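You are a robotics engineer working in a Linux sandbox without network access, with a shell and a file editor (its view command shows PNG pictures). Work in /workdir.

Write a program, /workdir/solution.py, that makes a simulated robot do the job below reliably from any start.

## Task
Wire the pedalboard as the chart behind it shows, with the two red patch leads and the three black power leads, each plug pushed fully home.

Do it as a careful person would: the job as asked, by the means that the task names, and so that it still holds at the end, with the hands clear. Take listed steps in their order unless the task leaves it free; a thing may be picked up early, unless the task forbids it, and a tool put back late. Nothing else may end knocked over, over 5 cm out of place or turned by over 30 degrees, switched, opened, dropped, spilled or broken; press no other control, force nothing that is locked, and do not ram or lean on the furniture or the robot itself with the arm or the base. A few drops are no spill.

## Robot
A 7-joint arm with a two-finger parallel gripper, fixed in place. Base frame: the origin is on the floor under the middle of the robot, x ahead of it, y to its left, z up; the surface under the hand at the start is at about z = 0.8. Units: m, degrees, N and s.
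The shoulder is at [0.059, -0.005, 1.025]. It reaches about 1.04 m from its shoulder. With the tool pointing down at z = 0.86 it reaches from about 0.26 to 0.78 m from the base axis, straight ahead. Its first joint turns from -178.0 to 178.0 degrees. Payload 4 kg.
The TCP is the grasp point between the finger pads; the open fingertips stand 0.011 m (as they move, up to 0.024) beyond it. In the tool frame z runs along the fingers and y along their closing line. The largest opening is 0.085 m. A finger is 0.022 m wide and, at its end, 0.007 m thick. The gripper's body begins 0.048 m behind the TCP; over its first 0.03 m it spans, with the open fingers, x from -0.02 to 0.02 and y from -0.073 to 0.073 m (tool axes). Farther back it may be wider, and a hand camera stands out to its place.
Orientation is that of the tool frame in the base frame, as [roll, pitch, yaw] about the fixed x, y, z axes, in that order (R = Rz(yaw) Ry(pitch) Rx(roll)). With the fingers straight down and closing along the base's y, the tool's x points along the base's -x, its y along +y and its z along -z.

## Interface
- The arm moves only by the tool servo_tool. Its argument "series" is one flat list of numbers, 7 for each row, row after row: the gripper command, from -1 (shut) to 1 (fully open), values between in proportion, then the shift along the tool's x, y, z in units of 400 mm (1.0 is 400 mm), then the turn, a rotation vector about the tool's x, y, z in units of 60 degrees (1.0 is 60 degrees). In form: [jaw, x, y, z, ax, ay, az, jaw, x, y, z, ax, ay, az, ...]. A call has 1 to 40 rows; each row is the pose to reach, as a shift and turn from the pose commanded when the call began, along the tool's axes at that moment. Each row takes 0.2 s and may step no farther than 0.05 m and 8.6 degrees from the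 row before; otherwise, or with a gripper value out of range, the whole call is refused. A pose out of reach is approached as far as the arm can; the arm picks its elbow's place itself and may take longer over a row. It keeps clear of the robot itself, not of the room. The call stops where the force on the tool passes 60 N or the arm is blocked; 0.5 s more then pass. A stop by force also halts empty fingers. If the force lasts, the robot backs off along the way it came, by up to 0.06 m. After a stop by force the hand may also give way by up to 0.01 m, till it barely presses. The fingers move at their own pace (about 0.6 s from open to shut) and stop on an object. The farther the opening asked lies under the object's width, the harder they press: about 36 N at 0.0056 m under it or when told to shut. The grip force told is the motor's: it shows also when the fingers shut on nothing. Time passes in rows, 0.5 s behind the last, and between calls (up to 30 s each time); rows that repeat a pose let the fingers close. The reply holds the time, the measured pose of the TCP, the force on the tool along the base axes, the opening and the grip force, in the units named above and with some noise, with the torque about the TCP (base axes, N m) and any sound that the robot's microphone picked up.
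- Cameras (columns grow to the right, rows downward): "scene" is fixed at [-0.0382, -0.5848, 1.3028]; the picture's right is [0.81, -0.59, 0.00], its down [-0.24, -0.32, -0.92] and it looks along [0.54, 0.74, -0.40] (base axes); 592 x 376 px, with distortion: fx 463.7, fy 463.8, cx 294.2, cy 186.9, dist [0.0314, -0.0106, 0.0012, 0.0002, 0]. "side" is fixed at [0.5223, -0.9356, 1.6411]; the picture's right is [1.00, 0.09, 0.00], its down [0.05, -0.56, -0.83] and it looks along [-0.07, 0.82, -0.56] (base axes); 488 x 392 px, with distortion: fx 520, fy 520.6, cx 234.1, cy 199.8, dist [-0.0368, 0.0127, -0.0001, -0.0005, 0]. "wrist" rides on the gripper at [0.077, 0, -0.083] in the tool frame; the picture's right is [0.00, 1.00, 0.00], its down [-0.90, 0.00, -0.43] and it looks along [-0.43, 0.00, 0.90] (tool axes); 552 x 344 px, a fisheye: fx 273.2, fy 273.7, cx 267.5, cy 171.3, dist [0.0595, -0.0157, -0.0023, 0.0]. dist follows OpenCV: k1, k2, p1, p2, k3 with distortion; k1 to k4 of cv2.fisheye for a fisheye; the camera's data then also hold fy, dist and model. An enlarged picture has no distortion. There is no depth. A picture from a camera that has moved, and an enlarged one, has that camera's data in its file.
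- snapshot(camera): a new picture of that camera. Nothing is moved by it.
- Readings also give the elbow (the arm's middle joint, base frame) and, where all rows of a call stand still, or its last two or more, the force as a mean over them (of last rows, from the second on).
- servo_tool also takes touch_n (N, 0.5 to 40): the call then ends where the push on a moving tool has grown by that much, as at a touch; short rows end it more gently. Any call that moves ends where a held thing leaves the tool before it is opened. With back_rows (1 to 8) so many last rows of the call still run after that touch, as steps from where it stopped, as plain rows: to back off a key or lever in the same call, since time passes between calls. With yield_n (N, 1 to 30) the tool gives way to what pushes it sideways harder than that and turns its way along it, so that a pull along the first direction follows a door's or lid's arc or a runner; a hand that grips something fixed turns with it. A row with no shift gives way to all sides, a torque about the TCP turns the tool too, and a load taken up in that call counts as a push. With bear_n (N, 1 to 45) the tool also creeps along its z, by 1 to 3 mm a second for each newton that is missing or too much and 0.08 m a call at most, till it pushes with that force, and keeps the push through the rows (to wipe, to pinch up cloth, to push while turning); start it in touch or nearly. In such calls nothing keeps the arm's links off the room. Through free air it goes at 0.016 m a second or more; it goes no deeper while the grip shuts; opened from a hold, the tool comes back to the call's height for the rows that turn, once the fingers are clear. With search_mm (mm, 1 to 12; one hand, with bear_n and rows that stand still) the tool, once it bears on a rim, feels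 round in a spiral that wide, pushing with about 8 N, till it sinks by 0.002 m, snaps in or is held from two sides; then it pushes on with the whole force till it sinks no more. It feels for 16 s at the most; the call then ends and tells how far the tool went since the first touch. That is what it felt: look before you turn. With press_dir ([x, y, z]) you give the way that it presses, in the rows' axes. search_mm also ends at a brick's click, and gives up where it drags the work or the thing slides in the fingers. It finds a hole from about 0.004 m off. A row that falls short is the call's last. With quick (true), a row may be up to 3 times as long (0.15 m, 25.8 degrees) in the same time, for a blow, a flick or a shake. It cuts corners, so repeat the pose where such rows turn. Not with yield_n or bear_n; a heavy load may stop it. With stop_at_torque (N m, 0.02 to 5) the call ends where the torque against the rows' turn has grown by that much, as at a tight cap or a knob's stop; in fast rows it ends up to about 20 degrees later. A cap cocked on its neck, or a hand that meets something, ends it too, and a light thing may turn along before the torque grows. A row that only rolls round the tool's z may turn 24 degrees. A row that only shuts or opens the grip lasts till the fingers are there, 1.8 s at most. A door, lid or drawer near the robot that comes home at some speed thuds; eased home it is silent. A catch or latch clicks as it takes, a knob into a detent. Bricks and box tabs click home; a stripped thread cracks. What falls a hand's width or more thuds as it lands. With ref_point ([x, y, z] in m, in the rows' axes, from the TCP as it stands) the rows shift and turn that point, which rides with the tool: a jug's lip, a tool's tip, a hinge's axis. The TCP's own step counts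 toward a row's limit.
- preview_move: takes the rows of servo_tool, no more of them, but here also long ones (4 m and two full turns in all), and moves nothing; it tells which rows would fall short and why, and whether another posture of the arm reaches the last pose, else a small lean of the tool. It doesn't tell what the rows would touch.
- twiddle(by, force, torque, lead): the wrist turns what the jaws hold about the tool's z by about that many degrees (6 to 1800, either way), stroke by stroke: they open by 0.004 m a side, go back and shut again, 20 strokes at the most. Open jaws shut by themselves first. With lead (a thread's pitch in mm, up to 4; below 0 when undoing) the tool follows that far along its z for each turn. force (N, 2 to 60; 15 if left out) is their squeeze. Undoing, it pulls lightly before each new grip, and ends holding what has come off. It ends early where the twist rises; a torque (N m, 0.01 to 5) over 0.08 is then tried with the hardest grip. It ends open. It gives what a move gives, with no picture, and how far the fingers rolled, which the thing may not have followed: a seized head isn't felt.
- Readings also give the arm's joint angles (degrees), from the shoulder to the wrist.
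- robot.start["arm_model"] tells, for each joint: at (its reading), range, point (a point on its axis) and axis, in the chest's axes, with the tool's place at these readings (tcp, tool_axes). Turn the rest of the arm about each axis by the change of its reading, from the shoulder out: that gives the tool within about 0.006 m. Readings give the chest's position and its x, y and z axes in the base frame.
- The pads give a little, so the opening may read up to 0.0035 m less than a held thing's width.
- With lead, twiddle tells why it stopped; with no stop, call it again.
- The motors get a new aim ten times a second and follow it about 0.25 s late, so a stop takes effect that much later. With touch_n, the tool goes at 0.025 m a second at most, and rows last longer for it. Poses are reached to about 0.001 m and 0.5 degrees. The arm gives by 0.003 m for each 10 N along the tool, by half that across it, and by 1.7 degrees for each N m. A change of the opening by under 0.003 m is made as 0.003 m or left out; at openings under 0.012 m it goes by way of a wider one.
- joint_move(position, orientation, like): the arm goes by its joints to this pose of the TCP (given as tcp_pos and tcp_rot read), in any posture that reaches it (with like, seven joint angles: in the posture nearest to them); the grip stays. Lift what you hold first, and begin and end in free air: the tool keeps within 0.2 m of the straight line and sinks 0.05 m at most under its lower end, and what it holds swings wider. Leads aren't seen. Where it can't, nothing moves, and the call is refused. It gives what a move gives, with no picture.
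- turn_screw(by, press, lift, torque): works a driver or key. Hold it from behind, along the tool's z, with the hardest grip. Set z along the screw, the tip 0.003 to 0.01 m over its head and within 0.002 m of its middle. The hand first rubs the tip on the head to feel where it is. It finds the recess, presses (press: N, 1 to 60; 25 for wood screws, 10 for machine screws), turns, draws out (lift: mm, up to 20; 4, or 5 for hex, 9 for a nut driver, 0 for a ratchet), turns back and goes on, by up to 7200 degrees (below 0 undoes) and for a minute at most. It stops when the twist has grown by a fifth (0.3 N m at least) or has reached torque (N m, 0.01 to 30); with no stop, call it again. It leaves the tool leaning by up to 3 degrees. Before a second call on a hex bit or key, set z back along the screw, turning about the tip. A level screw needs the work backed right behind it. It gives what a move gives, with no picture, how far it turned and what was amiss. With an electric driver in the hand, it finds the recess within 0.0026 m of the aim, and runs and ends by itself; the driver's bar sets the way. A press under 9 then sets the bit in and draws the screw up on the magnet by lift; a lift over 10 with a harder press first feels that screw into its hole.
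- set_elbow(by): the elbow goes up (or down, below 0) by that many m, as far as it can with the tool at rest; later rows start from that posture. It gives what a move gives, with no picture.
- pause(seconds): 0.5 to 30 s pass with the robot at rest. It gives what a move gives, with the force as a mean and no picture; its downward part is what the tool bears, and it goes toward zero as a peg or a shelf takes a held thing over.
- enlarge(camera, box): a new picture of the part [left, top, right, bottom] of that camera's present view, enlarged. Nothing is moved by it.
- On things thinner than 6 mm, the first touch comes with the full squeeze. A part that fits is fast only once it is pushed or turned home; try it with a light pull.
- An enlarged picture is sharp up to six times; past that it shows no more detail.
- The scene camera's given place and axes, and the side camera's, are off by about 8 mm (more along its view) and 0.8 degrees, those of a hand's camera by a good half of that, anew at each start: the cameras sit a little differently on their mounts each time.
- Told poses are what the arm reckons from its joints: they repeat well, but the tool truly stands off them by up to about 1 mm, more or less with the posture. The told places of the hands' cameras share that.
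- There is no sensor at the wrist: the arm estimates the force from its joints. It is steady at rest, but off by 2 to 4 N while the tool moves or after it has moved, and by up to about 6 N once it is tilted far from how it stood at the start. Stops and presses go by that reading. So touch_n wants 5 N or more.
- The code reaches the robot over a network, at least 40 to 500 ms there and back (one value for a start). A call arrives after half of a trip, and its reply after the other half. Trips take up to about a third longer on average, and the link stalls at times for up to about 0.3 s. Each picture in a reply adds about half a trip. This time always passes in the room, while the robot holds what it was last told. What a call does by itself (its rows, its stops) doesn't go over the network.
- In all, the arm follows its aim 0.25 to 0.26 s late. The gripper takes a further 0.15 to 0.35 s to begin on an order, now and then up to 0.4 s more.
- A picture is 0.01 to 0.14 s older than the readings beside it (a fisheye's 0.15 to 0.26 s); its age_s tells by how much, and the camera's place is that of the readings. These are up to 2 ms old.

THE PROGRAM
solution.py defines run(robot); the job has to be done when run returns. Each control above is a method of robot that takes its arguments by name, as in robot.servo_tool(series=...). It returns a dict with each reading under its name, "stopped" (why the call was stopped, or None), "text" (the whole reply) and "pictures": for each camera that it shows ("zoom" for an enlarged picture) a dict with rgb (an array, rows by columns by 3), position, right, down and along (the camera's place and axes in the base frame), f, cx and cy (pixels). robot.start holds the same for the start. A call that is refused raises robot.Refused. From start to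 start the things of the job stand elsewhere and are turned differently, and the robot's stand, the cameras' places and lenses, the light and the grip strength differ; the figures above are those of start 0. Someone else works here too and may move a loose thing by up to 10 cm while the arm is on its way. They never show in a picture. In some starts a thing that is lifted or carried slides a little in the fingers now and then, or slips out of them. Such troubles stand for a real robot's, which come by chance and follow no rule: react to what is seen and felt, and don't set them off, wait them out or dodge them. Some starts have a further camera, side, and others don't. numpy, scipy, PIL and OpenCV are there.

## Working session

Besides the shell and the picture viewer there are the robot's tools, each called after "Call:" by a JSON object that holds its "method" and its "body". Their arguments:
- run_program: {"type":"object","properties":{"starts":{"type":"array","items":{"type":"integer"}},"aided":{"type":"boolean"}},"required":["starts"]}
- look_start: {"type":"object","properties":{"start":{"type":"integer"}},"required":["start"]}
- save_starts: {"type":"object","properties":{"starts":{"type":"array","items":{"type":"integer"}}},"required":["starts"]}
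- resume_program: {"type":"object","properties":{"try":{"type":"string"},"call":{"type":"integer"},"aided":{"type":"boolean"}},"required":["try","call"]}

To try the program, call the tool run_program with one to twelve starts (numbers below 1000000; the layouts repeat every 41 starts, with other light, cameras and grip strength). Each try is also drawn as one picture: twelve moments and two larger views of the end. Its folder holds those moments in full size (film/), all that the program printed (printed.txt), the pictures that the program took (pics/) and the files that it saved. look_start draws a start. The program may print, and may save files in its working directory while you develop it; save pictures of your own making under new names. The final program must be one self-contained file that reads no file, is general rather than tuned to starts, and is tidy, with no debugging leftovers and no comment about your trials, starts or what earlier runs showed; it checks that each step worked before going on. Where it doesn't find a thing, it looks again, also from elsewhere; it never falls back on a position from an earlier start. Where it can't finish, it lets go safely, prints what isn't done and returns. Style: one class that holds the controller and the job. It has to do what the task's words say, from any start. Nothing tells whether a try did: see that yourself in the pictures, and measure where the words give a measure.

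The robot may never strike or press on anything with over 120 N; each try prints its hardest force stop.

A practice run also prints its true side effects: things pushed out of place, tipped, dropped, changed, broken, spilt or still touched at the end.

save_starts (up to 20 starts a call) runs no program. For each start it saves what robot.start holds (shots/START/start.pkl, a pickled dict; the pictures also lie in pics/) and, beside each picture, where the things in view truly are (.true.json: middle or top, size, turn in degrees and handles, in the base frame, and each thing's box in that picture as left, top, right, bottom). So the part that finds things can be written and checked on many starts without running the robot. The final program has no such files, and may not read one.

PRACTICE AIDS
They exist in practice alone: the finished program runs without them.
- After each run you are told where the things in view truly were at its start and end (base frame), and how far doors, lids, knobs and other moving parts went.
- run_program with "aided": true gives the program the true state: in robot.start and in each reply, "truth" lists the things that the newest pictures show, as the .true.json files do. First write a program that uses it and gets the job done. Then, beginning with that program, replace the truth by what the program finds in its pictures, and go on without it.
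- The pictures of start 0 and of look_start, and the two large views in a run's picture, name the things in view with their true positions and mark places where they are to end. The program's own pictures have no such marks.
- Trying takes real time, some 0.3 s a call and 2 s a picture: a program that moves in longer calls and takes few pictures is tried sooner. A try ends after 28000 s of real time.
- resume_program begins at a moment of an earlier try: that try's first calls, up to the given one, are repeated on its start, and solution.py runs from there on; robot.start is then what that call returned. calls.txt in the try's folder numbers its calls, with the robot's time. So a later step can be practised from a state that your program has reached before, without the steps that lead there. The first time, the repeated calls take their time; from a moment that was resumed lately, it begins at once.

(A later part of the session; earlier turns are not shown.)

```bash
cd /workdir; cat src/60_grasp.py src/65_shift.py
```

```text
    # ------------------------------------------------------------------ picking a plug up

    def plugged(self, index):
        """A plug as it sits in a socket."""
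        colour = SOCKET_COLOUR[index]
        middle = self.socket(index) - self.direction(self.board[2]) * PLUGS[colour].body / 2
        return SimpleNamespace(colour=colour, middle=middle, heading=self.board[2], pitch=0.0, score=1.0,
                               lead=self.filled.get(index))

    def survey(self, aside):
        """Looks at the whole table from above, so far to the left of its middle, and gives the view."""
        for _ in range(3):
            pose = self.board_pose(-0.12, 0.0, 0.31, tilt=4.0)
            self.rise()
            self.set_opening(FULL_OPENING)
            self.move(pose)
            self.take_working_posture(pose)
            if not (self.board_has_moved() or self.board_in_doubt):
                break
            self.locate_board()
            self.board_in_doubt = False
        if aside:
            self.move(self.board_pose(-0.12, aside, 0.31, tilt=4.0))
        pictures = [self.zoom(self.to_base([[x, y + side * 0.15, 0] for x in (0.0, -0.3) for side in (-1, 1)]))
                    for y in (-0.3, 0.3, 0.0)]
        return self.table_view(pictures, self.to_base([-0.11, 0, 0.006]), self.board[2], (0.92, 0.42), 0.0008)

    def hand_heading(self, heading):
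        """The same heading, counted the way round that the hand turns to it from the sockets."""
        return self.wrap(heading, self.board[2] + 20)

    def turnable(self, point, heading):
        """The nearest heading to which the wrist can turn over a point."""
        return np.clip(heading, self.bearing(point) - 160, self.bearing(point) + 195)

    def can_face(self, plug):
        heading = self.hand_heading(plug.heading)
        return self.turnable(plug.middle, heading) == heading

    def measure_plug(self, plug):
        """Looks at a plug closely from two sides. Gives the plug and the two views, or None."""
        shape, heading = PLUGS[plug.colour], self.hand_heading(plug.heading)
        ahead, left = self.direction(heading), self.direction(heading + 90)
        spot = np.array([*plug.middle[:2], self.table + shape.width / 2])
        pictures, views, rays = [], [], []
        for side in (-1, 1):
            place = spot + 0.035 * ahead + 0.04 * side * left
            self.move(self.within_reach([*place[:2], self.table + TRAVEL_HEIGHT, heading, 0, 0]))
            pictures.append(self.zoom([spot + 0.055 * (a * ahead + b * left) for a in (-1, 1) for b in (-1, 1)]))
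            views.append(self.table_view(pictures[-1:], spot, heading, (0.14, 0.14), 0.0004))
            plug = self.fit_plug(views[-1], plug.colour, spot, heading, 0.018, 22.5)
            if plug.score < 0.58:
                return None
            rays.append(plug.middle - views[-1].eye)
        shares = np.linalg.lstsq(np.column_stack([rays[0], -rays[1]]), views[1].eye - views[0].eye, rcond=None)[0]
        plug.middle = np.mean([view.eye + share * ray for view, share, ray in zip(views, shares, rays)], 0)
        plug = self.fit_outline(pictures, plug)
        if plug.support < 0.35:
            return None
        if abs(plug.pitch) < 3:
            plug.pitch = 0.0
        resting = self.table + shape.width / 2 + shape.body / 2 * np.sin(np.radians(abs(plug.pitch)))
        if plug.middle[2] < resting + 0.002:
            ray = plug.middle - (views[0].eye + views[1].eye) / 2
            plug.middle = plug.middle + ray * (resting - plug.middle[2]) / ray[2]
        return plug, views

    def reach_left(self, pose):
        """How much farther from the shoulder the wrist could go."""
        wrist = pose[:3] - WRIST_TO_TCP * self.rotation(pose)[:, 2]
        return ARM_REACH - np.linalg.norm(wrist - self.shoulder())

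    def wall_room(self, pose):
        """The least distance of the hand and the wrist from a wall beside either end of the table."""
        if self.seam is None:
            return np.inf
        parts = np.array([[0.08, 0, -0.083], [0, 0.05, -0.06], [0, -0.05, -0.06], [0, 0, -WRIST_TO_TCP]])
        radii = np.array([0.025, 0.023, 0.023, 0.07])
        return (self.inside_ends(pose[:3] + parts @ self.rotation(pose).T) + SIDE_WALL_GAP - radii).min()

    def within_reach(self, pose):
        """The pose, drawn in if it is too near a side wall or the arm is too short for it."""
        pose = np.array(pose, float)
        while self.wall_room(pose) < 0.008:
            pose[:3] -= 0.003 * np.sign(self.to_board(pose)[1]) * self.direction(self.board[2] + 90)
        while self.reach_left(pose) < 0.015:
            pose[:3] -= 0.005 * self.direction(self.bearing(pose))
        return pose

    def within_table(self, pose, margin):
        """The pose, drawn in to a margin from the table's front edge."""
        return pose + np.r_[max(margin - self.inside_seam(pose[:3]), 0) * self.seam[1], 0, 0, 0]

    def hand_clearance(self, pose, opening):
        """The least distance of the hand from the board, the plugs that sit in it and the side walls."""
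        heights = np.array([0, 0.015, 0.03, 0.04, 0.051, 0.064, 0.078, 0.095])
        half_widths = np.array([0.007, 0.010, 0.016, 0.021, 0.031, 0.038, 0.044, 0.051]) + opening / 2
        half_depths = np.array([0.011, 0.011, 0.014, 0.02, 0.02, 0.02, 0.02, 0.02])
        local = [[a * depth, b * width, FINGER_REACH - height]
                 for height, width, depth in zip(heights, half_widths, half_depths)
                 for a in (-1, 0, 1) for b in np.linspace(-1, 1, 9)]
        local += [[x, y, FINGER_REACH - 0.09] for x in (-0.058, 0.095) for y in (-0.03, 0, 0.03)]
        points = self.to_board(pose[:3] + np.array(local) @ self.rotation(pose).T)
        boxes = [([0, -BOARD_HALF_LENGTH, -1], [BOARD_DEPTH, BOARD_HALF_LENGTH, 0.031]),
                 ([0, -PEDALS_HALF_LENGTH, -1], [BOARD_DEPTH, PEDALS_HALF_LENGTH, 0.079]),
                 ([0.015, -PEDALS_HALF_LENGTH, -1], [BOARD_DEPTH, PEDALS_HALF_LENGTH, 0.093])]
        boxes += [([-0.04, SOCKET_Y[index] - 0.007, -1], [0, SOCKET_Y[index] + 0.007, SOCKET_HEIGHT + 0.007])
                  for index in self.filled]
        gaps = [np.linalg.norm(np.maximum(np.maximum(low - points, points - high), 0), axis=1).min()
                for low, high in boxes]
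        return min(*gaps, self.wall_room(pose))

    def clutter(self, views, point, heading, half_length, near, far):
        """How much of the two strips beside a point is taken up by leads."""
        along, aside = np.meshgrid(np.linspace(-half_length, half_length, 13), np.linspace(near, far, 7))
        points = np.array([point + along.reshape(-1, 1) * self.direction(heading)
                           + aside.reshape(-1, 1) * self.direction(heading + side) for side in (-90, 90)])
        return 2 * np.mean([self.sample(view.leads, self.view_pixels(view, points)) for view in views])

    def crossings(self, view, plug, cable=()):
        """How far behind a plug's tip other cables lie across the plug or the given start of its cable."""
        shape = PLUGS[plug.colour]
        length = shape.shaft + shape.body + shape.boot
        corners = np.array([self.along_plug(plug, -0.006), self.along_plug(plug, length), *cable[1:]])
        marks = np.r_[-0.006, length + 0.006 * np.arange(len(corners) - 1)]
        distances = np.arange(marks[0], marks[-1], 0.001)
        points = np.column_stack([np.interp(distances, marks, column) for column in corners.T])
        left = np.cross(UP, np.gradient(points, axis=0))
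        left *= (shape.width / 2 + 0.004) / np.linalg.norm(left, axis=1, keepdims=True)
        crossed = np.zeros(len(points), bool)
        for colour in PLUGS:
            mask, window = np.minimum(view.mask[colour], view.leads), 25 if colour == plug.colour else 61
            on, *beside = self.sample(mask, self.view_pixels(view, points + np.multiply.outer([0, -1, 1], left)))
            both = np.minimum(*(cv2.dilate(values, np.ones(window)).ravel() for values in beside))
            crossed |= (both > 0.5) & (on > 0.5)
        return distances[crossed]

    def cable_is_crossed(self, view, plug):
        return len(self.crossings(view, plug, plug.cable[:20])) > 0

    def runs_under_rail(self, plug):
        x, y, _ = self.to_board(plug.cable).T
        return ((x > -0.005) & (np.abs(y) < BOARD_HALF_LENGTH)).any()

    def is_enclosed(self, plug):
        """Tells whether a plug lies within a narrow finished loop."""
        return any(self.enclosure(lead, plug) > 1 for lead in self.chart
                   if lead[1] in self.filled and lead[2] in self.filled)

    def is_overhung(self, point, heading):
        """Tells whether fingers at a point would straddle a cable where it comes down from its socket."""
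        x, y, _ = self.to_board(point)
        return (x > -0.11 and abs(self.direction(heading - self.board[2])[0]) > 0.5
                and any(abs(y - SOCKET_Y[index]) < 0.018 for index in self.filled))

    def nose_is_covered(self, plug, views):
        """Tells whether another cable lies across a plug's nose or along its body."""
        shape, other = PLUGS[plug.colour], 'black' if plug.colour == 'red' else 'red'
        body = np.array([[self.along_plug(plug, shape.shaft + along * shape.body)
                          + aside * shape.width * self.direction(plug.heading + 90)
                          for along in np.linspace(0.1, 0.9, 9)] for aside in np.linspace(-0.35, 0.35, 7)])
        return any((self.crossings(view, plug) < shape.grip + 0.005).any()
                   or self.sample(view.mask[other] * view.leads, self.view_pixels(view, body)).mean() > 0.1
                   for view in views)

    def plan_grasp(self, plug, views, index=None):
        """The best way to take a plug, with a cost that is 0 if all is clear and 10 or more if there is no room."""
        shape, plans = PLUGS[plug.colour], []
        radius = shape.width / 2
        slants = [(0, 0), (0, 6), (0, -6), (0, 12), (0, -12), (8, 0), (15, 0), (8, 6), (8, -6)]
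        if index is not None and self.reach_left(self.board_pose(-0.016, SOCKET_Y[index], 0.068)) < 0.04:
            # A hand that leans back reaches farther.
            slants = [slant for slant in slants if slant[0] > 0]
        for shift, gap in product(shape.grip_shifts, (0.005, 0.003)):
            point, opening = self.along_plug(plug, shape.grip + shift), shape.width + 2 * gap
            clutter = self.clutter(views, point, plug.heading, 0.012, radius + 0.0025, radius + gap + 0.008)
            for lean, roll in slants:
                pose = np.array([*point, self.hand_heading(plug.heading), plug.pitch + lean, roll])
                lowest = 0.0014 + np.sin(np.radians(np.abs(pose[4:]))) @ [0.011, opening / 2 + 0.007]
                depth = min(point[2] - self.table - lowest, radius - 0.0014)
                pose[:3] -= (FINGER_REACH - depth) * self.rotation(pose)[:, 2]
                room = min(self.hand_clearance(pose, opening) - 0.004, self.reach_left(pose))
                cost = (6 * clutter + 20 * abs(shift) + 60 * (0.005 - gap) + 0.03 * (abs(roll) + lean)
                        + 40 * max(0.004 - room, 0) + 10 * (room < 0) + 10 * (depth < 0.001))
                plans.append(SimpleNamespace(pose=pose, opening=opening, lean=lean, depth=depth,
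                                             clutter=clutter, cost=cost))
                if room > 0.004:
                    break
        return min(plans, key=lambda plan: plan.cost)

    def work_fingers(self, opening):
        self.set_opening(opening)
        return self.servo([self.aim] * 2)['opening']

    def pinch(self, plan, widths):
        """Lowers the open fingers as planned and shuts them. Tells whether they hold something that wide."""
        self.set_opening(plan.opening)
        if not self.move(np.r_[plan.pose[:2], self.table + TRAVEL_HEIGHT, plan.pose[3:]]):
            return False
        self.move(plan.pose + [0, 0, 0.008, 0, 0, 0], step=0.005, touch_n=10)
        if self.pose[2] < plan.pose[2] + 0.011:
            self.move(plan.pose, step=0.001, touch_n=6)
        if self.reading['stopped']:
            self.move(self.pose + [0, 0, 0.0005, 0, 0, 0])
        if self.pose[2] - plan.pose[2] < plan.depth - 0.0015:
            if widths[0] < self.work_fingers(0.0) < widths[1]:
                return True
            self.work_fingers(plan.opening)
        self.rise()
        return False

    def grasp(self, plug, plan):
        """Takes a plug as planned. Gives how it is held, with its tip in the tool frame, or None."""
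        width = PLUGS[plug.colour].width
        if not self.pinch(plan, (width - 0.0025, width + 0.001)):
            return None
        tip = self.axes.T @ (self.along_plug(plug, 0) - self.pose[:3]) * [1, 0, 1]
        return SimpleNamespace(colour=plug.colour, tip=tip, lean=plan.lean, opening=self.reading['opening'],
                               taken_at=self.pose)

    def rise(self):
        """Takes the empty hand up out of the reach of the loops, shedding one that has caught on a finger."""
        for _ in range(8):
            start = self.pose
            if start[2] > self.table + FREE_HEIGHT - 0.005:
                return
            self.move(start + [0, 0, 0.02, 0, 0, 0],
                      *(self.within_reach(np.r_[start[:2], max(start[2] + 0.02, self.table + height), start[3:]])
                        for height in (TRAVEL_HEIGHT, FREE_HEIGHT)), step=0.005, touch_n=PULL_LIMIT)
            if not self.reading['stopped']:
                return
            self.give_way(start[2])
        raise Unfinished('a cable is caught on the fingers')

    def give_way(self, lowest):
        """Goes down a little and toward a cable's pull and opens the fingers, so that the cable slips off them."""
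        pull = np.array(self.reading['force'])
        lower = np.r_[self.pose[:2], max(self.pose[2] - 0.02, lowest), self.pose[3:]]
        self.move(lower, step=0.01)
        pull = (pull - self.reading['force']) * [1, 1, 0]
        opening = min(self.reading['opening'] + 0.03, FULL_OPENING)
        goal = lower + np.r_[0.05 * pull / max(np.linalg.norm(pull), 0.5), 0, 0, 0]
        goal[:3] -= max(self.to_board(goal)[0] - 0.02, 0) * self.direction(self.board[2])
        self.move(self.slide(lower, goal, opening), step=0.005, touch_n=PULL_LIMIT)
        self.work_fingers(opening)

    # ------------------------------------------------------------------ moving a plug to a better place

    def free_spot(self, view, plug):
        """A clear place on the table where a plug will stay, as a plug that lies there."""
        shape = PLUGS[plug.colour]
        free = (view.leads < 0.4).astype(np.uint8)
        own = self.view_pixels(view, [self.along_plug(plug, 0), *plug.cable[:25]]).round().astype(np.int32)
        cv2.polylines(free, [own[:2]], False, 1, int((shape.width + 0.006) / view.resolution))
        cv2.polylines(free, [own], False, 1, int((shape.cable + 0.005) / view.resolution))
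        room = cv2.distanceTransform(free, cv2.DIST_L2, 5) * view.resolution
        x, y = (grid.ravel() for grid in np.meshgrid(np.arange(-0.19, -0.08, 0.005), np.arange(-0.32, 0.32, 0.005)))
        middles = self.to_base(np.column_stack([x, y, 0 * x + shape.width / 2]))
        costs = (10 * np.linalg.norm(middles - plug.middle, axis=1)
                 + 30 * np.maximum(0.05 - np.minimum(self.inside_seam(middles), self.inside_ends(middles)), 0)
                 + 30 * np.maximum(np.linalg.norm((middles - self.shoulder())[:, :2], axis=1) - 0.68, 0))
        headings = self.board[2] + np.clip(self.hand_heading(plug.heading) - self.board[2], -100, 140) + 0 * x
        if plug.is_last:
            # A lead that is plugged in at one end rests in a wide bow; from a narrow one it springs shut.
            filled, empty = SOCKET_Y[list(self.half_plugged())]
            aside, side = y - filled, np.sign(empty - filled)
            if side * (self.to_board(plug.middle)[1] - filled) > -0.04:
                # Drawn across its own plugged end, the lead would wind round it.
                costs += 4 * (side * aside < 0)
            headings = self.board[2] + np.degrees(np.arctan2(0.75 * aside, x + 0.2))
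            costs += 40 * np.maximum(shape.bow - np.abs(aside), 0) + 40 * np.maximum(np.hypot(aside, x) - 0.27, 0)
        else:
            # A free lead is drawn along; pushed back, its bend could go over the table's edge.
            costs += 15 * np.maximum((plug.middle - middles) @ self.direction(plug.heading), 0)
        ahead = np.column_stack([np.cos(np.radians(headings)), np.sin(np.radians(headings)), 0 * x])
        along = np.linspace(-0.025, max(shape.shaft + shape.body / 2, 0.025), 7)
        gaps = self.sample(room, self.view_pixels(view, middles[:, None] + along[:, None] * ahead[:, None]))
        costs += 150 * np.maximum(0.026 - gaps[:, along < 0.026].min(1), 0) + 30 * np.maximum(0.04 - gaps.min(1), 0)
        for spot in self.bad_spots + self.tried_spots:
            costs += np.exp(-(np.linalg.norm(middles - spot, axis=1) / 0.03) ** 2)
        return SimpleNamespace(colour=plug.colour, middle=middles[costs.argmin()], heading=headings[costs.argmin()])

    def plan_cable_grasp(self, view, plug, spot=None, length=0.0):
        """The best way to take a plug's cable about so far behind it, to bring the plug to a spot; or None."""
        shape, plans, opening = PLUGS[plug.colour], [], 0.017
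        crossings = self.crossings(view, plug, plug.cable)
        for count in range(2, min(40, len(plug.cable) - 2)):
            point, ahead = plug.cable[count], plug.cable[count - 2] - plug.cable[count + 2]
            heading = np.degrees(np.arctan2(ahead[1], ahead[0]))
            turn = self.wrap(spot.heading - heading) if spot else 0.0
            seen = self.sample(view.mask[plug.colour], self.view_pixels(view, plug.cable[count - 2:count + 3]))
            clutter = self.clutter([view], point, heading, 0.013, 0.006, 0.018)
            if seen.mean() < 0.6 or clutter > 0.25 or self.inside_seam(point) < 0.004:
                continue
            behind = crossings - (shape.shaft + shape.body + shape.boot + 0.006 * count)
            back, miss = 0.02 + crossings[behind < 0].max(initial=0), abs(0.006 * count - length)
            cost = (8 * miss + 16 * max(miss - 0.11, 0) + 6 * clutter + 2 * ((0 < behind) & (behind < 0.05)).any()
                    + 3 * self.is_overhung(point, heading)
                    + sum(np.exp(-(np.linalg.norm(point - bad) / 0.018) ** 2) for bad in self.bad_spots))
            for half_turn in (0, 180):
                pose = np.array([*point[:2], self.table + FINGER_REACH + 0.0003,
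                                 self.hand_heading(heading + half_turn), 0, 0])
                room = min(self.hand_clearance(pose, opening) - 0.005, self.reach_left(pose))
                lost_turn = abs(self.turnable(spot.middle if spot else point, pose[3] + turn) - pose[3] - turn)
                if room > 0 and self.turnable(point, pose[3]) == pose[3]:
                    plans.append(SimpleNamespace(pose=pose, opening=opening, depth=0.004, point=point,
                                                 heading=heading, turn=turn, length=0.006 * count, back=back,
                                                 cost=cost + lost_turn / 50 + abs(pose[3] - self.board[2]) / 900))
        return min(plans, key=lambda plan: plan.cost, default=None)

    def take_cable(self, view, plug, **wishes):
        """Takes a plug's cable. Gives the plan by which it did, or None."""
        plan = self.plan_cable_grasp(view, plug, **wishes)
        if plan is None or self.pinch(plan, (0.001, PLUGS[plug.colour].cable + 0.002)):
            return plan
        self.bad_spots.append(plan.point)
        return None

    def within_tether(self, pose, length):
        """The pose, drawn in so that so much cable stays slack between the fingers and the plugged end."""
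        anchor = self.plugged(self.half_plugged()[0])
        shape = PLUGS[anchor.colour]
        offset = pose[:3] - FINGER_REACH * UP - self.along_plug(anchor, shape.shaft + shape.body + shape.boot)
        radius = np.sqrt(max((length - 0.03) ** 2 - offset[2] ** 2, 0.05 ** 2))
        return pose - np.r_[offset[:2] * max(1 - radius / np.linalg.norm(offset[:2]), 0), 0, 0, 0, 0]

    def set_down(self, pose):
        """Lowers what the fingers hold to the table at a pose, or short of it if it is held back, and lets go."""
        for _ in range(2):
            if self.reading['stopped'] and self.to_board(self.pose)[0] < -0.03:
                # Going down slackens the cable that holds the hand back.
                self.move(np.r_[self.pose[:2], min(self.pose[2], self.table + CLEAR_HEIGHT), self.pose[3], 0, 0],
                          step=0.01)
            if self.move(np.r_[pose[:2], max(self.pose[2], pose[2]), pose[3:]], step=0.005, touch_n=PULL_LIMIT):
                break
        for _ in range(3):
            self.move(np.r_[self.aim[:2], pose[2] + 0.002, self.aim[3:]], step=0.005, touch_n=8)
            if self.pose[2] < pose[2] + 0.02 or self.reading['force'][2] > 6:
                break
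        self.let_go()

    def shift(self, view, plug):
        """Draws a plug that can't be taken where it lies to a clear place, by its cable."""
        shape = PLUGS[plug.colour]
        self.bad_spots.append(plug.middle)
        spot = self.free_spot(view, plug)
        plan = self.take_cable(view, plug, spot=spot)
        if plan is None:
            return
        self.tried_spots.append(spot.middle)
        # Backing off first frees a plug from under the rail or another cable.
        raised = plan.pose + [0, 0, 0.004, 0, 0, 0]
        backed = self.slide(raised, raised - np.r_[plan.back * self.direction(plan.heading), 0, 0, 0], plan.opening)
        lifted = backed + [0, 0, min(0.04 + 0.6 * plan.length, 0.11), 0, 0, 0]
        place = spot.middle - (shape.body / 2 + shape.boot + plan.length) * self.direction(spot.heading)
        goal = self.within_reach([*place[:2], plan.pose[2], self.turnable(place, plan.pose[3] + plan.turn), 0, 0])
        if plug.is_last:
            backed, lifted, goal = (self.within_tether(pose, CABLE_LENGTH - plan.length)
                                    for pose in (backed, lifted, goal))
        while self.hand_clearance(goal, plan.opening) < 0.006 and self.to_board(goal)[0] > -0.15:
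            goal[:3] -= 0.005 * self.direction(self.board[2])
        self.move(raised, backed, lifted, step=0.005, touch_n=PULL_LIMIT)
        self.set_down(goal)

    def make_way(self, view, plug, lead):
        """Draws a free lead back by its bend, till its plugs are clear of the place of another lead's loop."""
        left, right = SOCKET_Y[list(lead[1:])]
        ends = self.to_board([plug.middle, plug.partner.middle])[:, 1]
        if self.to_board(plug.cable[len(plug.cable) // 2])[1] > ends.mean():
            aside = left + 0.05 - ends.min()
        else:
            aside = right - 0.05 - ends.max()
        plan = self.take_cable(view, plug, length=CABLE_LENGTH / 2)
        if plan is None:
            return
        x, y, _ = self.to_board(plan.point)
        goal = self.within_table(np.r_[self.to_base([min(x, -0.08), y + aside, 0])[:2], plan.pose[2:]], 0.035)
        goal[3] = self.turnable(goal, goal[3])
        self.move(plan.pose + [0, 0, 0.025, 0, 0, 0], step=0.005, touch_n=PULL_LIMIT)
        self.set_down(self.within_reach(goal))

    def haul_in(self, view, plug):
        """Draws the last plug of a lead back up over the table's edge and lays the lead down in a bow."""
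        filled, empty = SOCKET_Y[list(self.half_plugged())]
        side = np.sign(empty - filled)
        bend = SimpleNamespace(middle=self.to_base([-0.18, filled + side * 0.07, FINGER_REACH]),
                               heading=self.board[2] + side * 90)
        plan = self.take_cable(view, plug, spot=bend)
        if plan is None:
            return
        slack, heading = CABLE_LENGTH - plan.length, self.turnable(bend.middle, plan.pose[3] + plan.turn)
        height = max(FINGER_REACH + SOCKET_HEIGHT + slack - 0.05, TRAVEL_HEIGHT)
        heights = height, min(height, FINGER_REACH + plan.length + 0.01)
        high, lower, low = (self.within_tether(np.r_[point, heading, 0, 0], slack) for point in (
            *self.to_base([[-0.09, filled + side * 0.05, z] for z in heights]), bend.middle))
        self.move(plan.pose + [0, 0, 0.04, 0, 0, 0], high, lower, low + [0, 0, 0.02, 0, 0, 0],
                  step=0.005, touch_n=PULL_LIMIT)
        self.set_down(low)
```

```bash
cd /workdir; cat src/67_inhand.py src/70_insert.py
```

```text
    # ------------------------------------------------------------------ seeing a plug in the fingers or in its socket

    @staticmethod
    def plug_edges(colour):
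        """The edges of a plug that the hand camera sees from behind and above, by name.

        Each has its points as (back from the tip, aside, up), and the way in which the picture gets lighter.
        """
        shape = PLUGS[colour]
        radius, shoulder = shape.width / 2 - 0.0003, shape.shaft + shape.body
        end, (thick, thin) = shoulder + shape.boot, np.divide(shape.boot_widths, 2)

        def arc(back, size, angles):
            return np.array([[back, size * np.sin(angle), size * np.cos(angle)] for angle in np.radians(angles)])

        front, rear = np.array([-1, 0, 0]), np.array([1, 0, 0])
        sides = np.array([[shoulder + share * shape.boot, side * (thick + share * (thin - thick)), 0]
                          for share in np.linspace(0.45, 0.75, 4) for side in (-1, 1)])
        edges = {'front': (arc(shape.shaft + 0.0006, radius, np.linspace(-55, 55, 13)), front),
                 'sides': (sides, np.sign(sides) * [0, 1, 0])}
        if colour == 'red':
            edges['shoulder'] = arc(shoulder - 0.0008, radius, [-128, -120, -112, 112, 120, 128]), rear
            edges['root'] = arc(shoulder - 0.0002, thick, np.linspace(-60, 60, 9)), front
            edges['end'] = arc(end - 0.0006, shape.cable / 2, np.linspace(-50, 50, 7)), rear
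        else:
            edges['rim'] = arc(shoulder - 0.00175, radius, np.linspace(-40, 40, 13)), rear
            edges['end'] = arc(end - 0.0013, thin, [-132, -126, -120, 120, 126, 132]), rear
        return edges

    def edge_support(self, picture, colour, place, without=None):
        """How well a plug's edges show for each of several places, to which `place` takes their points."""
        red, green, _ = cv2.split(cv2.GaussianBlur(picture['rgb'].astype(np.float32), (0, 0), 1.2))
        lightness, paleness = np.log(red + 12), 3 * (green - red) / (red + green + 30)
        supports = []
        for name, (points, way) in self.plug_edges(colour).items():
            channel = paleness if colour == 'red' and name in ('front', 'shoulder') else lightness
            darker, lighter = (self.sample(channel, self.project(picture, place(points + side * 0.0004 * way)))
                               for side in (-1, 1))
            if name != without:
                supports.append(np.tanh((lighter - darker) / PLUGS[colour].contrast).mean(1))
        return np.mean(supports, 0)

    def look_at_grip(self):
        return self.zoom(self.pose[:3] + np.array([[-0.09, 0, 0.02], [0.034, 0, 0.02]]) @ self.axes.T)

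    def see_grip(self, picture, held):
        """How the plug has slid and turned in the fingers: gives its tip in the tool frame and its lean."""
        grip = -held.tip[0] / np.cos(np.radians(held.lean))
        pivot = held.tip[2] - grip * np.sin(np.radians(held.lean))

        def in_tool(points, changes):
            slide, sink, turn, aside = changes.T[..., None]
            back, up, lean = points[:, 0] - grip + slide, points[:, 2], np.radians(held.lean - turn)
            return np.stack([back * np.cos(lean) - up * np.sin(lean), points[:, 1] + aside,
                             pivot + sink - back * np.sin(lean) - up * np.cos(lean)], -1)

        best, spans, steps = np.zeros(4), np.array([0.012, 0.004, 18, 0.0018]), np.array([0.0005, 0.001, 1.5, 0.0006])
        for _ in range(2):
            grids = np.meshgrid(*(np.arange(-span, span + step / 2, step) for span, step in zip(spans, steps)))
            changes = best + np.column_stack([grid.ravel() for grid in grids])
            support = self.edge_support(picture, held.colour,
                                        lambda points: self.pose[:3] + in_tool(points, changes) @ self.axes.T)
            scores = (support - 0.02 * np.log1p((changes / [0.004, 0.001, 3, 0.002]) ** 2).sum(1)
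                      - (changes[:, 1] / 0.005) ** 2)
            best, spans, steps = changes[scores.argmax()], steps, steps / 4
        return in_tool(np.zeros((1, 3)), best[None])[0, 0], held.lean - best[2]

    def see_seat(self, picture, index):
        """How far the plug in a socket stands out from its seat, or None if no plug is seen there."""
        colour = SOCKET_COLOUR[index]
        gaps, asides = (grid.ravel() for grid in np.meshgrid(np.arange(-0.003, PLUGS[colour].shaft, 0.0002),
                                                             np.linspace(-0.002, 0.002, 11)))
        tips = np.column_stack([PLUGS[colour].shaft - gaps, SOCKET_Y[index] + asides, SOCKET_HEIGHT + 0 * gaps])
        support = self.edge_support(picture, colour, without='front',
                                    place=lambda points: self.to_base(tips[:, None] + points * [-1, 1, 1]))
        best = (support - 0.03 * np.log1p((gaps / 0.002) ** 2)).argmax()
        return gaps[best] if support[best] > 0.45 else None

    # ------------------------------------------------------------------ plugging in

    def tip_pose(self, held, point):
        """The pose that has the held plug face the sockets, its tip at a point of the board frame."""
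        pose = self.board_pose(*point, tilt=held.lean)
        pose[:3] -= self.rotation(pose) @ held.tip
        return pose

    def tip_depth(self, held):
        return self.to_board(self.pose[:3] + self.axes @ held.tip)[0]

    def holds(self, held):
        return abs(self.reading['opening'] - held.opening) < 0.002

    def slide(self, start, goal, opening):
        """The last pose on the straight way to a goal that keeps the hand clear of the board."""
        for pose in np.linspace(start, goal, 11)[1:]:
            if self.hand_clearance(pose, opening) < 0.004 or self.reach_left(pose) < 0:
                break
            start = pose
        return start

    def way_out(self, held, plug, back_out):
        """Waypoints that bring a held plug out from under other cables.

        It goes up nose first and onward, so that what lies across its cable slides off behind. Before that it
        backs out from under what lies on its nose; in a narrow loop, which it would lift like a toggle, it turns
        along the loop instead and slides away from the bend.
        """
        ahead = np.r_[self.direction(self.board[2]), 0, 0, 0]
        first = low = self.pose + [0, 0, 0.003, 0, 0, 0]
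        if self.is_enclosed(plug):
            first = self.slide(low, np.r_[low[:3], self.board[2], 0, 0], held.opening)
            low = self.slide(first, first + max(-0.11 - self.to_board(low)[0], 0) * ahead, held.opening)
        elif back_out:
            back = (PLUGS[held.colour].grip + 0.01) * self.direction(low[3])
            low = self.slide(low, low - np.r_[back, 0, 0, 0], held.opening)
        onward = low[:3] + 0.1 * self.direction(low[3])
        onward -= max(self.to_board(onward)[0] + 0.06, 0) * ahead[:3]
        waypoints = [first, low] + [np.r_[place[:2], self.table + height, low[3], tilt, 0] for place, height, tilt in (
            (low, CLEAR_HEIGHT, 25), (low, TRAVEL_HEIGHT, 40), (onward, 0.2, 45), (onward, 0.2, 0))]
        if self.half_plugged():
            waypoints = [self.within_tether(pose, CABLE_LENGTH) for pose in waypoints]
        return waypoints[:2] + [self.within_reach(pose) for pose in waypoints[2:]]

    def carry(self, held, index, landing):
        """Takes the held plug over the place in front of its socket, setting its partner down at a landing."""
        goal = self.tip_pose(held, [-FAR_STANDOFF, SOCKET_Y[index], 0])
        goal[2] = self.table + TRAVEL_HEIGHT
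        waypoints = held.way_out or [np.r_[self.pose[:2], goal[2], self.pose[3:]]]
        high = self.within_table(np.r_[waypoints[-1][:2], self.table + 0.27, waypoints[-1][3], 0, 0], 0.08)
        if landing is not None:
            waypoints += [self.within_reach(pose) for pose in (
                high, self.board_pose(-0.1, landing, 0.34), self.board_pose(-0.1, landing, 0.27))]
        elif not self.half_plugged():
            # Turned high up, the cable twists instead of sweeping its other plug along.
            waypoints += [self.within_reach(pose) for pose in (high, np.r_[high[:3], goal[3], 0, 0])]
        for waypoint in waypoints + [goal]:
            self.move(waypoint, step=0.01, touch_n=PULL_LIMIT)
            if self.reading['stopped'] and np.linalg.norm(self.reading['force']) < 3:
                # The pull has gone, so the cable has come free with a jerk.
                self.move(waypoint, step=0.01, touch_n=PULL_LIMIT)
            if self.reading['stopped'] or not self.holds(held):
                return False
        return self.is_at(goal)

    def approach(self, held, point):
        """Brings the held plug's tip to a point, feeling its way, and lets the arm settle."""
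        for _ in range(3):
            if self.move(self.tip_pose(held, point), step=0.005, touch_n=10):
                return self.move(self.tip_pose(held, point)) and self.holds(held)
            if np.linalg.norm(self.reading['force']) > PULL_LIMIT or not self.holds(held):
                break
        return False

    def line_up(self, held, index):
        """Lines the held plug up with its socket. Gives the hole's place in the board frame, or None."""
        hole = np.array([0, SOCKET_Y[index], SOCKET_HEIGHT])
        if not self.approach(held, hole - [FAR_STANDOFF, 0, 0]):
            return None
        held.tip, held.lean = self.see_grip(self.look_at_grip(), held)
        free_length = -held.tip[0] - FINGER_WIDTH / 2
        if free_length < PLUGS[held.colour].shaft or not self.approach(held, hole - [STANDOFF, 0, 0]):
            return None
        picture = self.look_at_grip()
        pixel = self.find_sockets(picture, [index], 0.005).get(index)
        if pixel is not None:
            seen = self.project(picture, self.to_base(hole + np.vstack([np.zeros(3), 0.001 * np.eye(3)])))
            doubt = np.array([1.5, 1.0, 0.8])
            hole += 0.001 * doubt * (np.linalg.pinv((seen[1:] - seen[0]).T * doubt) @ (pixel - seen[0]))
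        return hole

    def press(self, held, force, rows=7, twist=0.0, **options):
        """Pushes toward the board with a force, twisting the plug to and fro so that it doesn't bind."""
        rolls = twist * np.sin(np.pi / 2 * np.arange(1, rows + 1)) * (np.arange(rows) < rows - 1)
        way = self.axes.T @ self.direction(self.board[2])
        series = [value for roll in rolls for value in (self.jaw, 0, 0, 0, *(way * roll / 60))]
        self.note(self.robot.servo_tool(series=[float(value) for value in series], bear_n=force,
                                        press_dir=way.tolist(), ref_point=held.tip.tolist(), **options))
        self.aim = self.pose

    def enter(self, held, hole):
        """Finds the hole with the plug's tip and slides the plug in as far as it goes lightly."""
        self.move(self.tip_pose(held, hole - [0.006, 0, 0]))
        self.move(self.tip_pose(held, hole + [PLUGS[held.colour].shaft - 0.003, 0, 0]), step=0.002, touch_n=5)
        self.press(held, 10)
        if not self.snapped and self.tip_depth(held) < 0.0025:
            self.press(held, 10, rows=3, search_mm=4)
            self.press(held, 10)

    def push_home(self, held, most=25):
        """Pushes harder and harder till the plug snaps home, unless it is jammed or the board gives way."""
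        shaft, force = PLUGS[held.colour].shaft, 10
        while not self.snapped:
            force += 3
            least = 0.0015 if force < 20 else max(shaft - 0.014, 0.003)
            if force > most or not (self.holds(held) and least < self.tip_depth(held) < shaft + 0.007):
                self.board_in_doubt = True
                return False
            self.press(held, force, twist=6)
        # The snap comes a little short of the seat.
        self.press(held, force + 2, rows=4, twist=6)
        self.board_in_doubt |= self.tip_depth(held) > shaft + 0.0025
        return True

    def insert(self, held, hole):
        """Puts the lined-up plug into the hole and lets go, or draws it back. Tells whether it stays in."""
        self.snapped = False
        self.enter(held, hole)
        home = self.push_home(held)
        self.press(held, 2, rows=5)
        if not home:
            depth, ahead = self.tip_depth(held), np.r_[self.direction(self.board[2]), 0, 0, 0]
            start = self.pose
            self.move(start - (depth + FAR_STANDOFF) * ahead, step=0.002, touch_n=10)
            if depth < 0.004 or not self.holds(held) or self.tip_depth(held) < depth - 0.004:
                return False
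            self.move(start)
        self.let_go()
        return True

    def reseat(self, index, gap):
        """Takes a plug that stands out of its socket and pushes it home."""
        plug = self.plugged(index)
        plug.middle -= gap * self.direction(plug.heading)
        shape = PLUGS[plug.colour]
        depth = shape.width / 2 - 0.0014
        pose = np.array([*self.along_plug(plug, shape.grip) + (FINGER_REACH - depth) * UP, plug.heading, 0, 0])
        held = self.grasp(plug, SimpleNamespace(pose=pose, opening=shape.width + 0.009, depth=depth, lean=0))
        if held is not None:
            # A plug that has snapped before stays silent, so the push is kept to what its kind needs.
            self.snapped = False
            self.press(held, 10)
            self.push_home(held, shape.push + 3 * self.reseated.count(index))
            self.press(held, 2, rows=5)
            self.let_go()

    def check_seats(self):
        """Looks at the plugged sockets and sees to a plug that has come loose. Tells whether all was well."""
        self.rise()
        for pedal in range(4):
            sockets = [index for index in self.filled if index // 3 == pedal]
            middle = SOCKET_Y[3 * pedal + 1]
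            self.set_opening(FULL_OPENING)
            if not sockets or not self.move(self.board_pose(-0.06, middle, 0.14)):
                continue
            picture = self.zoom(self.to_base([[x, middle + side * 0.045, SOCKET_HEIGHT]
                                              for x in (-0.07, 0.005) for side in (-1, 1)]))
            for index in sockets:
                gap = self.see_seat(picture, index)
                if gap is None and self.look_at_sockets([index], reach=0.004):
                    del self.filled[index]
                    return False
                if gap is not None and gap > 0.0007 and self.reseated.count(index) < 2:
                    self.reseated.append(index)
                    self.reseat(index, gap)
                    return False
        return True

    def let_go(self):
        """Opens the fingers a little wider than what they hold and lifts them away."""
        self.work_fingers(max(self.reading['opening'] + 0.009, 0.017))
        self.rise()
```

```bash
cd /workdir; cat src/80_job.py src/tail.py
```

```text
    # ------------------------------------------------------------------ the job

    def half_plugged(self):
        """The filled and the empty socket of the lead that is in hand, or None."""
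        for _, first, second in self.chart:
            if (first in self.filled) != (second in self.filled):
                return (first, second) if first in self.filled else (second, first)
        return None

    def loose_plugs(self, view):
        """The plugs on the table, each with its partner. The last one of the lead in hand is marked."""
        found = []
        for colour in PLUGS:
            count = sum(SOCKET_COLOUR[index] == colour and index not in self.filled
                        for lead in self.chart for index in lead[1:])
            plugs = self.find_plugs(view, colour)[:count + 2] if count else []
            for plug in plugs:
                plug.lead = next((old.lead for old in self.remembered if old.colour == colour
                                  and np.linalg.norm(old.middle - plug.middle) < 0.012
                                  and abs(self.wrap(old.heading - plug.heading)) < 20), None)
            fixed = [self.plugged(self.half_plugged()[0])] if count % 2 else []
            self.pair_up(view, plugs + fixed)
            paired = [plug for plug in plugs if plug.partner is not None]
            paired += [self.guess_partner(plug) for plug in fixed if plug.partner is None]
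            for plug in plugs:
                if plug.partner is None and plug.score > 0.72 and len(paired) < count:
                    paired += [plug, self.guess_partner(plug)]
            for plug in paired:
                plug.is_last = bool(fixed) and plug.partner is fixed[0]
            found += paired
        for plug in found:
            plug.lead = plug.partner.lead if plug.is_last else min(id(plug), id(plug.partner))
        self.remembered = found
        return found

    def lies_under(self, view, plug, other):
        """Tells whether a plug's lead passes under another one's."""
        lines = [np.vstack([end.middle, end.cable, end.partner.middle]) for end in (plug, other)]
        lines = [cv2.resize(line, (3, 4 * len(line))) for line in lines]
        gaps = np.linalg.norm((lines[0][:, None] - lines[1])[..., :2], axis=2)
        for first, second in np.argwhere((gaps < 0.002) & (gaps == cv2.erode(gaps, np.ones((15, 15))))):
            if plug.colour != other.colour:
                line, at = (lines[0], first) if plug.colour == 'red' else (lines[1], second)
                redness = self.sample(view.mask['red'], self.view_pixels(view, line[max(at - 3, 0):at + 4]))
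                under = (redness.min() > 0.5) == (other.colour == 'red')
            else:
                # A plug holds its end of the cable up, so that end comes to lie on top.
                under = min(first, len(lines[0]) - first) > min(second, len(lines[1]) - second)
            if under:
                return True
        return False

    def enclosure(self, lead, plug):
        """How tightly the loop of a finished lead would enclose a plug."""
        left, right = SOCKET_Y[list(lead[1:])]
        x, y, _ = self.to_board(plug.middle)
        return np.clip(1 + min(left - y, y - right, x + 0.19) / 0.025, 0, 1) * 0.012 / (left - right) ** 2

    def cover_cost(self, lead, pair):
        """How much the loop of a finished lead would lie in the way of taking a pair of plugs."""
        left, right = SOCKET_Y[list(lead[1:])]
        angles, half = np.linspace(0, np.pi, 40), (left - right) / 2
        depth = np.sqrt(2 * (CABLE_LENGTH / np.pi) ** 2 - half ** 2)
        loop = np.column_stack([-0.04 - depth * np.sin(angles), right + half * (1 + np.cos(angles))])
        costs = []
        for plug in pair:
            points = self.to_board(np.vstack([plug.middle, plug.cable[:20]]))[:, :2]
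            gaps = np.linalg.norm(points[:, None] - loop, axis=2).min(1)
            weights = np.r_[1, np.linspace(0.6, 0, len(gaps) - 1)]
            costs.append((weights * np.exp(-(gaps / 0.025) ** 2)).max() + self.enclosure(lead, plug))
        # What would lie too badly can be drawn out of the way beforehand.
        return min(min(costs) + 0.5 * max(costs), 1.3)

    def order_cost(self, pairs, leads):
        """The least cost of wiring the leads of the chart with the pairs of plugs, over all orders."""
        if not pairs:
            return 0.0
        return min((self.step_cost(pair, lead, pairs, leads) for pair in pairs for lead in leads
                    if lead[0] == pair[0].colour), default=0.0)

    def step_cost(self, pair, lead, pairs, leads):
        """The least cost of all the wiring if it begins with this pair of plugs for this lead of the chart."""
        others = [other for other in pairs if other is not pair]
        way = abs(self.to_board(pair[0].middle)[1] - SOCKET_Y[list(lead[1:])].mean())
        cost = 20 * way ** 2 + self.order_cost(others, [other for other in leads if other is not lead])
        for other, _ in others:
            cost += other.cover[lead] + 2 * (other.lead in pair[0].under)
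            if (lead[0], other.colour) == ('black', 'red'):
                # A stiff patch lead is harder to draw out from under a loop than a limp power lead.
                cost += other.cover[lead] + 1
        for colour, first, second in leads:
            # Of two power leads that cross, the wider one would hang over the place where the other is worked.
            if colour == lead[0] == 'black' and first < lead[2] and lead[1] < second:
                cost += 2 * (second - first < lead[2] - lead[1])
        return cost

    def choose(self, view, plugs):
        """The plug to begin the next lead with, its socket, and where its partner is to land."""
        pairs = [(plug, plug.partner) for plug in plugs if id(plug) < id(plug.partner)]
        leads = [lead for lead in self.chart if lead[1] not in self.filled]
        for pair in pairs:
            pair[0].cover = {lead: self.cover_cost(lead, pair) for lead in leads}
            pair[0].under = [other[0].lead for other in pairs
                             if other is not pair and self.lies_under(view, pair[0], other[0])]
        grasps = {id(plug): self.plan_grasp(plug, [view]).cost + 2 * self.failures_at(plug.middle)
                  + 5 * (plug.score == 0 or not self.can_face(plug) or self.is_overhung(plug.middle, plug.heading))
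                  for plug in plugs}
        options = []
        for pair, lead in product(pairs, leads):
            if pair[0].colour != lead[0]:
                continue
            later = self.step_cost(pair, lead, pairs, leads)
            for plug, (side, index) in product(pair, ((-1, lead[1]), (1, lead[2]))):
                twisted = side * (plug.partner.middle - plug.middle) @ self.direction(plug.heading + 90) < 0
                cost, landing = later + grasps[id(plug)] + 1.5 * twisted, None
                partner = self.to_board(plug.partner.middle)
                if plug.colour == 'red':
                    landing = SOCKET_Y[index] + side * 0.18
                    spot = self.to_base([-0.11, landing, 0.006])
                    cost += 3 * abs(landing - partner[1]) + 30 * max(0.07 - self.inside_ends(spot), 0)
                    cost += sum(np.exp(-(np.linalg.norm(other.middle - spot) / 0.05) ** 2)
                                for other in plugs if other.lead != plug.lead)
                else:
                    span = np.hypot(partner[0] + 0.04, partner[1] - SOCKET_Y[index])
                    cost += 0.5 * min(grasps[id(plug.partner)], 3) + 5 * abs(span - 0.2)
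                    cost += 5 * max(side * (SOCKET_Y[index] - partner[1]), 0)
                    margin = self.inside_seam(plug.partner.middle)
                    if margin < self.inside_seam(plug.middle):
                        # The partner swings toward the table's edge, and far if the plug has to be drawn out.
                        cost += 30 * max(0.03 - margin, 0) + 2 * self.cable_is_crossed(view, plug)
                options.append((cost, plug, index, landing))
        return min(options, key=lambda option: option[0])[1:] if options else None

    def failures_at(self, point):
        """How often it has gone wrong at this place since the last plug went in."""
        return sum(np.linalg.norm((point - spot)[:2]) < 0.025 for spot in self.bad_spots)

    def take(self, view, plug, index, tries):
        """Picks a plug up for a socket. Gives how it is held, or None; a plug that lies badly is moved instead."""
        if plug.is_last and plug.score == 0 and self.inside_seam(plug.middle) < -TABLE_LIP:
            self.haul_in(view, plug)
            return None
        self.set_opening(0.021)
        heading = self.turnable(plug.middle, self.hand_heading(plug.heading))
        self.move(self.within_reach([*plug.middle[:2], self.table + 0.2, heading, 0, 0]))
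        measured = self.measure_plug(plug) if self.can_face(plug) else None
        if measured is None and self.can_face(plug) and tries == 0:
            return None
        held, failures = None, self.failures_at(plug.middle)
        if measured:
            plan = self.plan_grasp(*measured, index)
            nose, cable = self.nose_is_covered(*measured), self.cable_is_crossed(view, plug)
            trapped = nose or cable and self.is_enclosed(plug)
            # What has failed at a place is followed by the other way: taking the plug, or moving it by its cable.
            shifts_first = 5 if self.is_overhung(plug.middle, plug.heading) else int(trapped)
            if plan.cost < 10 and plan.clutter < 0.12 + 0.08 * tries and shifts_first <= failures != 2:
                held = self.grasp(measured[0], plan)
        if held is None:
            self.shift(view, plug)
            return None
        held.way_out = []
        back_out = nose or failures > 0 or self.runs_under_rail(plug)
        if back_out or cable:
            held.way_out = self.way_out(held, plug, back_out)
        return held

    def plug_in(self, view, plug, index, landing, tries):
        """Takes a plug from the table and puts it into a socket. Tells whether that worked."""
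        held = self.take(view, plug, index, tries)
        if held is None:
            return False
        if self.carry(held, index, landing):
            for _ in range(3):
                hole = self.line_up(held, index) if self.holds(held) else None
                if hole is None:
                    break
                if self.insert(held, hole):
                    self.filled[index] = plug.lead
                    return True
        self.bad_spots.append(plug.middle)
        if self.holds(held):
            if self.to_board(self.pose)[0] > -0.1 and self.pose[2] < self.table + CLEAR_HEIGHT:
                self.move(np.r_[self.pose[:2], self.table + CLEAR_HEIGHT, self.pose[3:]],
                          step=0.005, touch_n=PULL_LIMIT)
            self.set_down(self.within_table(held.taken_at, 0.07))
        else:
            self.let_go()
        return False

    def find_board(self):
        """Finds the board roughly and turns the wrist over. Gives a picture of the wall behind the board."""
        pictures = self.robot.start['pictures']
        boards = (self.board_by_colour(pictures[name]) for name in ('scene', 'side', 'wrist') if name in pictures)
        board = next((board for board in boards if board is not None), None)
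        self.turn_wrist_over(self.bearing(self.pose if board is None else board))
        for bearing in (0, 40, -40, 80, -80):
            if board is None and self.look_ahead(bearing):
                board = self.board_by_colour(self.snapshot())
        if board is None:
            raise Unfinished('the pedalboard was not found')
        self.board = board
        return self.snapshot()

    def prepare(self):
        """Finds the board, calibrates the hand camera and reads the chart."""
        wall = self.find_board()
        for aside in (0.0, 0.08, -0.08):
            self.take_working_posture(self.board_pose(-0.13, aside, 0.33, tilt=18.0))
            board = self.board_by_colour(self.snapshot())
            self.board, self.wrist_error = self.board if board is None else board, np.zeros(6)
            if self.calibrate():
                break
        else:
            raise Unfinished('the sockets were not found')
        self.chart = self.read_chart(self.corrected(wall, self.wrist_error))
        for turn in (0, 12, -12, 24, -24):
            if not self.chart:
                self.take_working_posture(self.board_pose(-0.13, 0.0, 0.33, tilt=18.0))
                self.look_ahead(self.bearing(self.board) + turn)
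                self.chart = self.read_chart(self.snapshot())
        if not self.chart:
            raise Unfinished('the chart could not be read')

    def next_step(self, view, plugs):
        """The plug to take next, its socket, and where its partner is to land; or None if none is seen."""
        if self.half_plugged():
            return next(((plug, self.half_plugged()[1], None) for plug in plugs if plug.is_last), None)
        return self.choose(view, plugs)

    def clear_place(self, view, plugs, plug, index):
        """Moves a lead whose plug the loop of the next one would enclose. Tells whether there was one."""
        lead = next(lead for lead in self.chart if index in lead[1:])
        others = [other for other in plugs if other.lead != plug.lead and self.enclosure(lead, other) > 1]
        if not others or self.half_plugged() or self.cleared.count(lead) == 3:
            return False
        self.cleared.append(lead)
        self.make_way(view, max(others, key=lambda other: self.enclosure(lead, other)), lead)
        return True

    def wire(self):
        """Plugs the leads in one by one, looking anew before each plug."""
        tries = 0
        while len(self.filled) < 2 * len(self.chart) or not self.check_seats():
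            if tries == MOST_TRIES:
                raise Unfinished('a plug could not be found, taken or pushed home')
            view = self.survey(aside=(0.0, 0.1, -0.1)[tries % 3])
            if tries % 4 == 3 and not self.check_seats():
                view = self.survey(aside=0.0)
            plugs = self.loose_plugs(view)
            step = self.next_step(view, plugs)
            if step is not None and self.clear_place(view, plugs, *step[:2]):
                continue
            if step is not None and self.plug_in(view, *step, tries):
                tries, self.bad_spots, self.tried_spots = 0, [], []
            else:
                tries += 1

    def withdraw(self):
        """Lays down what the fingers still hold and leaves the hand open above the table."""
        if self.jaw < -0.9:
            self.set_down(np.r_[self.pose[:2], self.table + FINGER_REACH, self.pose[3], 0, 0])
        self.rise()
        self.work_fingers(FULL_OPENING)

    def do_job(self):
        """Does the job and prints what isn't done."""
        for stages in ((self.prepare, self.wire), (self.withdraw,)):
            try:
                for stage in stages:
                    stage()
            except (Unfinished, self.robot.Refused) as trouble:
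                print(f'Stopped: {trouble}.')
        if not self.chart:
            print('Not done: no lead is plugged in.')
        for colour, first, second in self.chart or []:
            if first not in self.filled or second not in self.filled:
                print(f'Not done: the {colour} lead from {SOCKET_NAMES[first]} to {SOCKET_NAMES[second]}.')



def run(robot):
    PedalboardWiring(robot).do_job()
```

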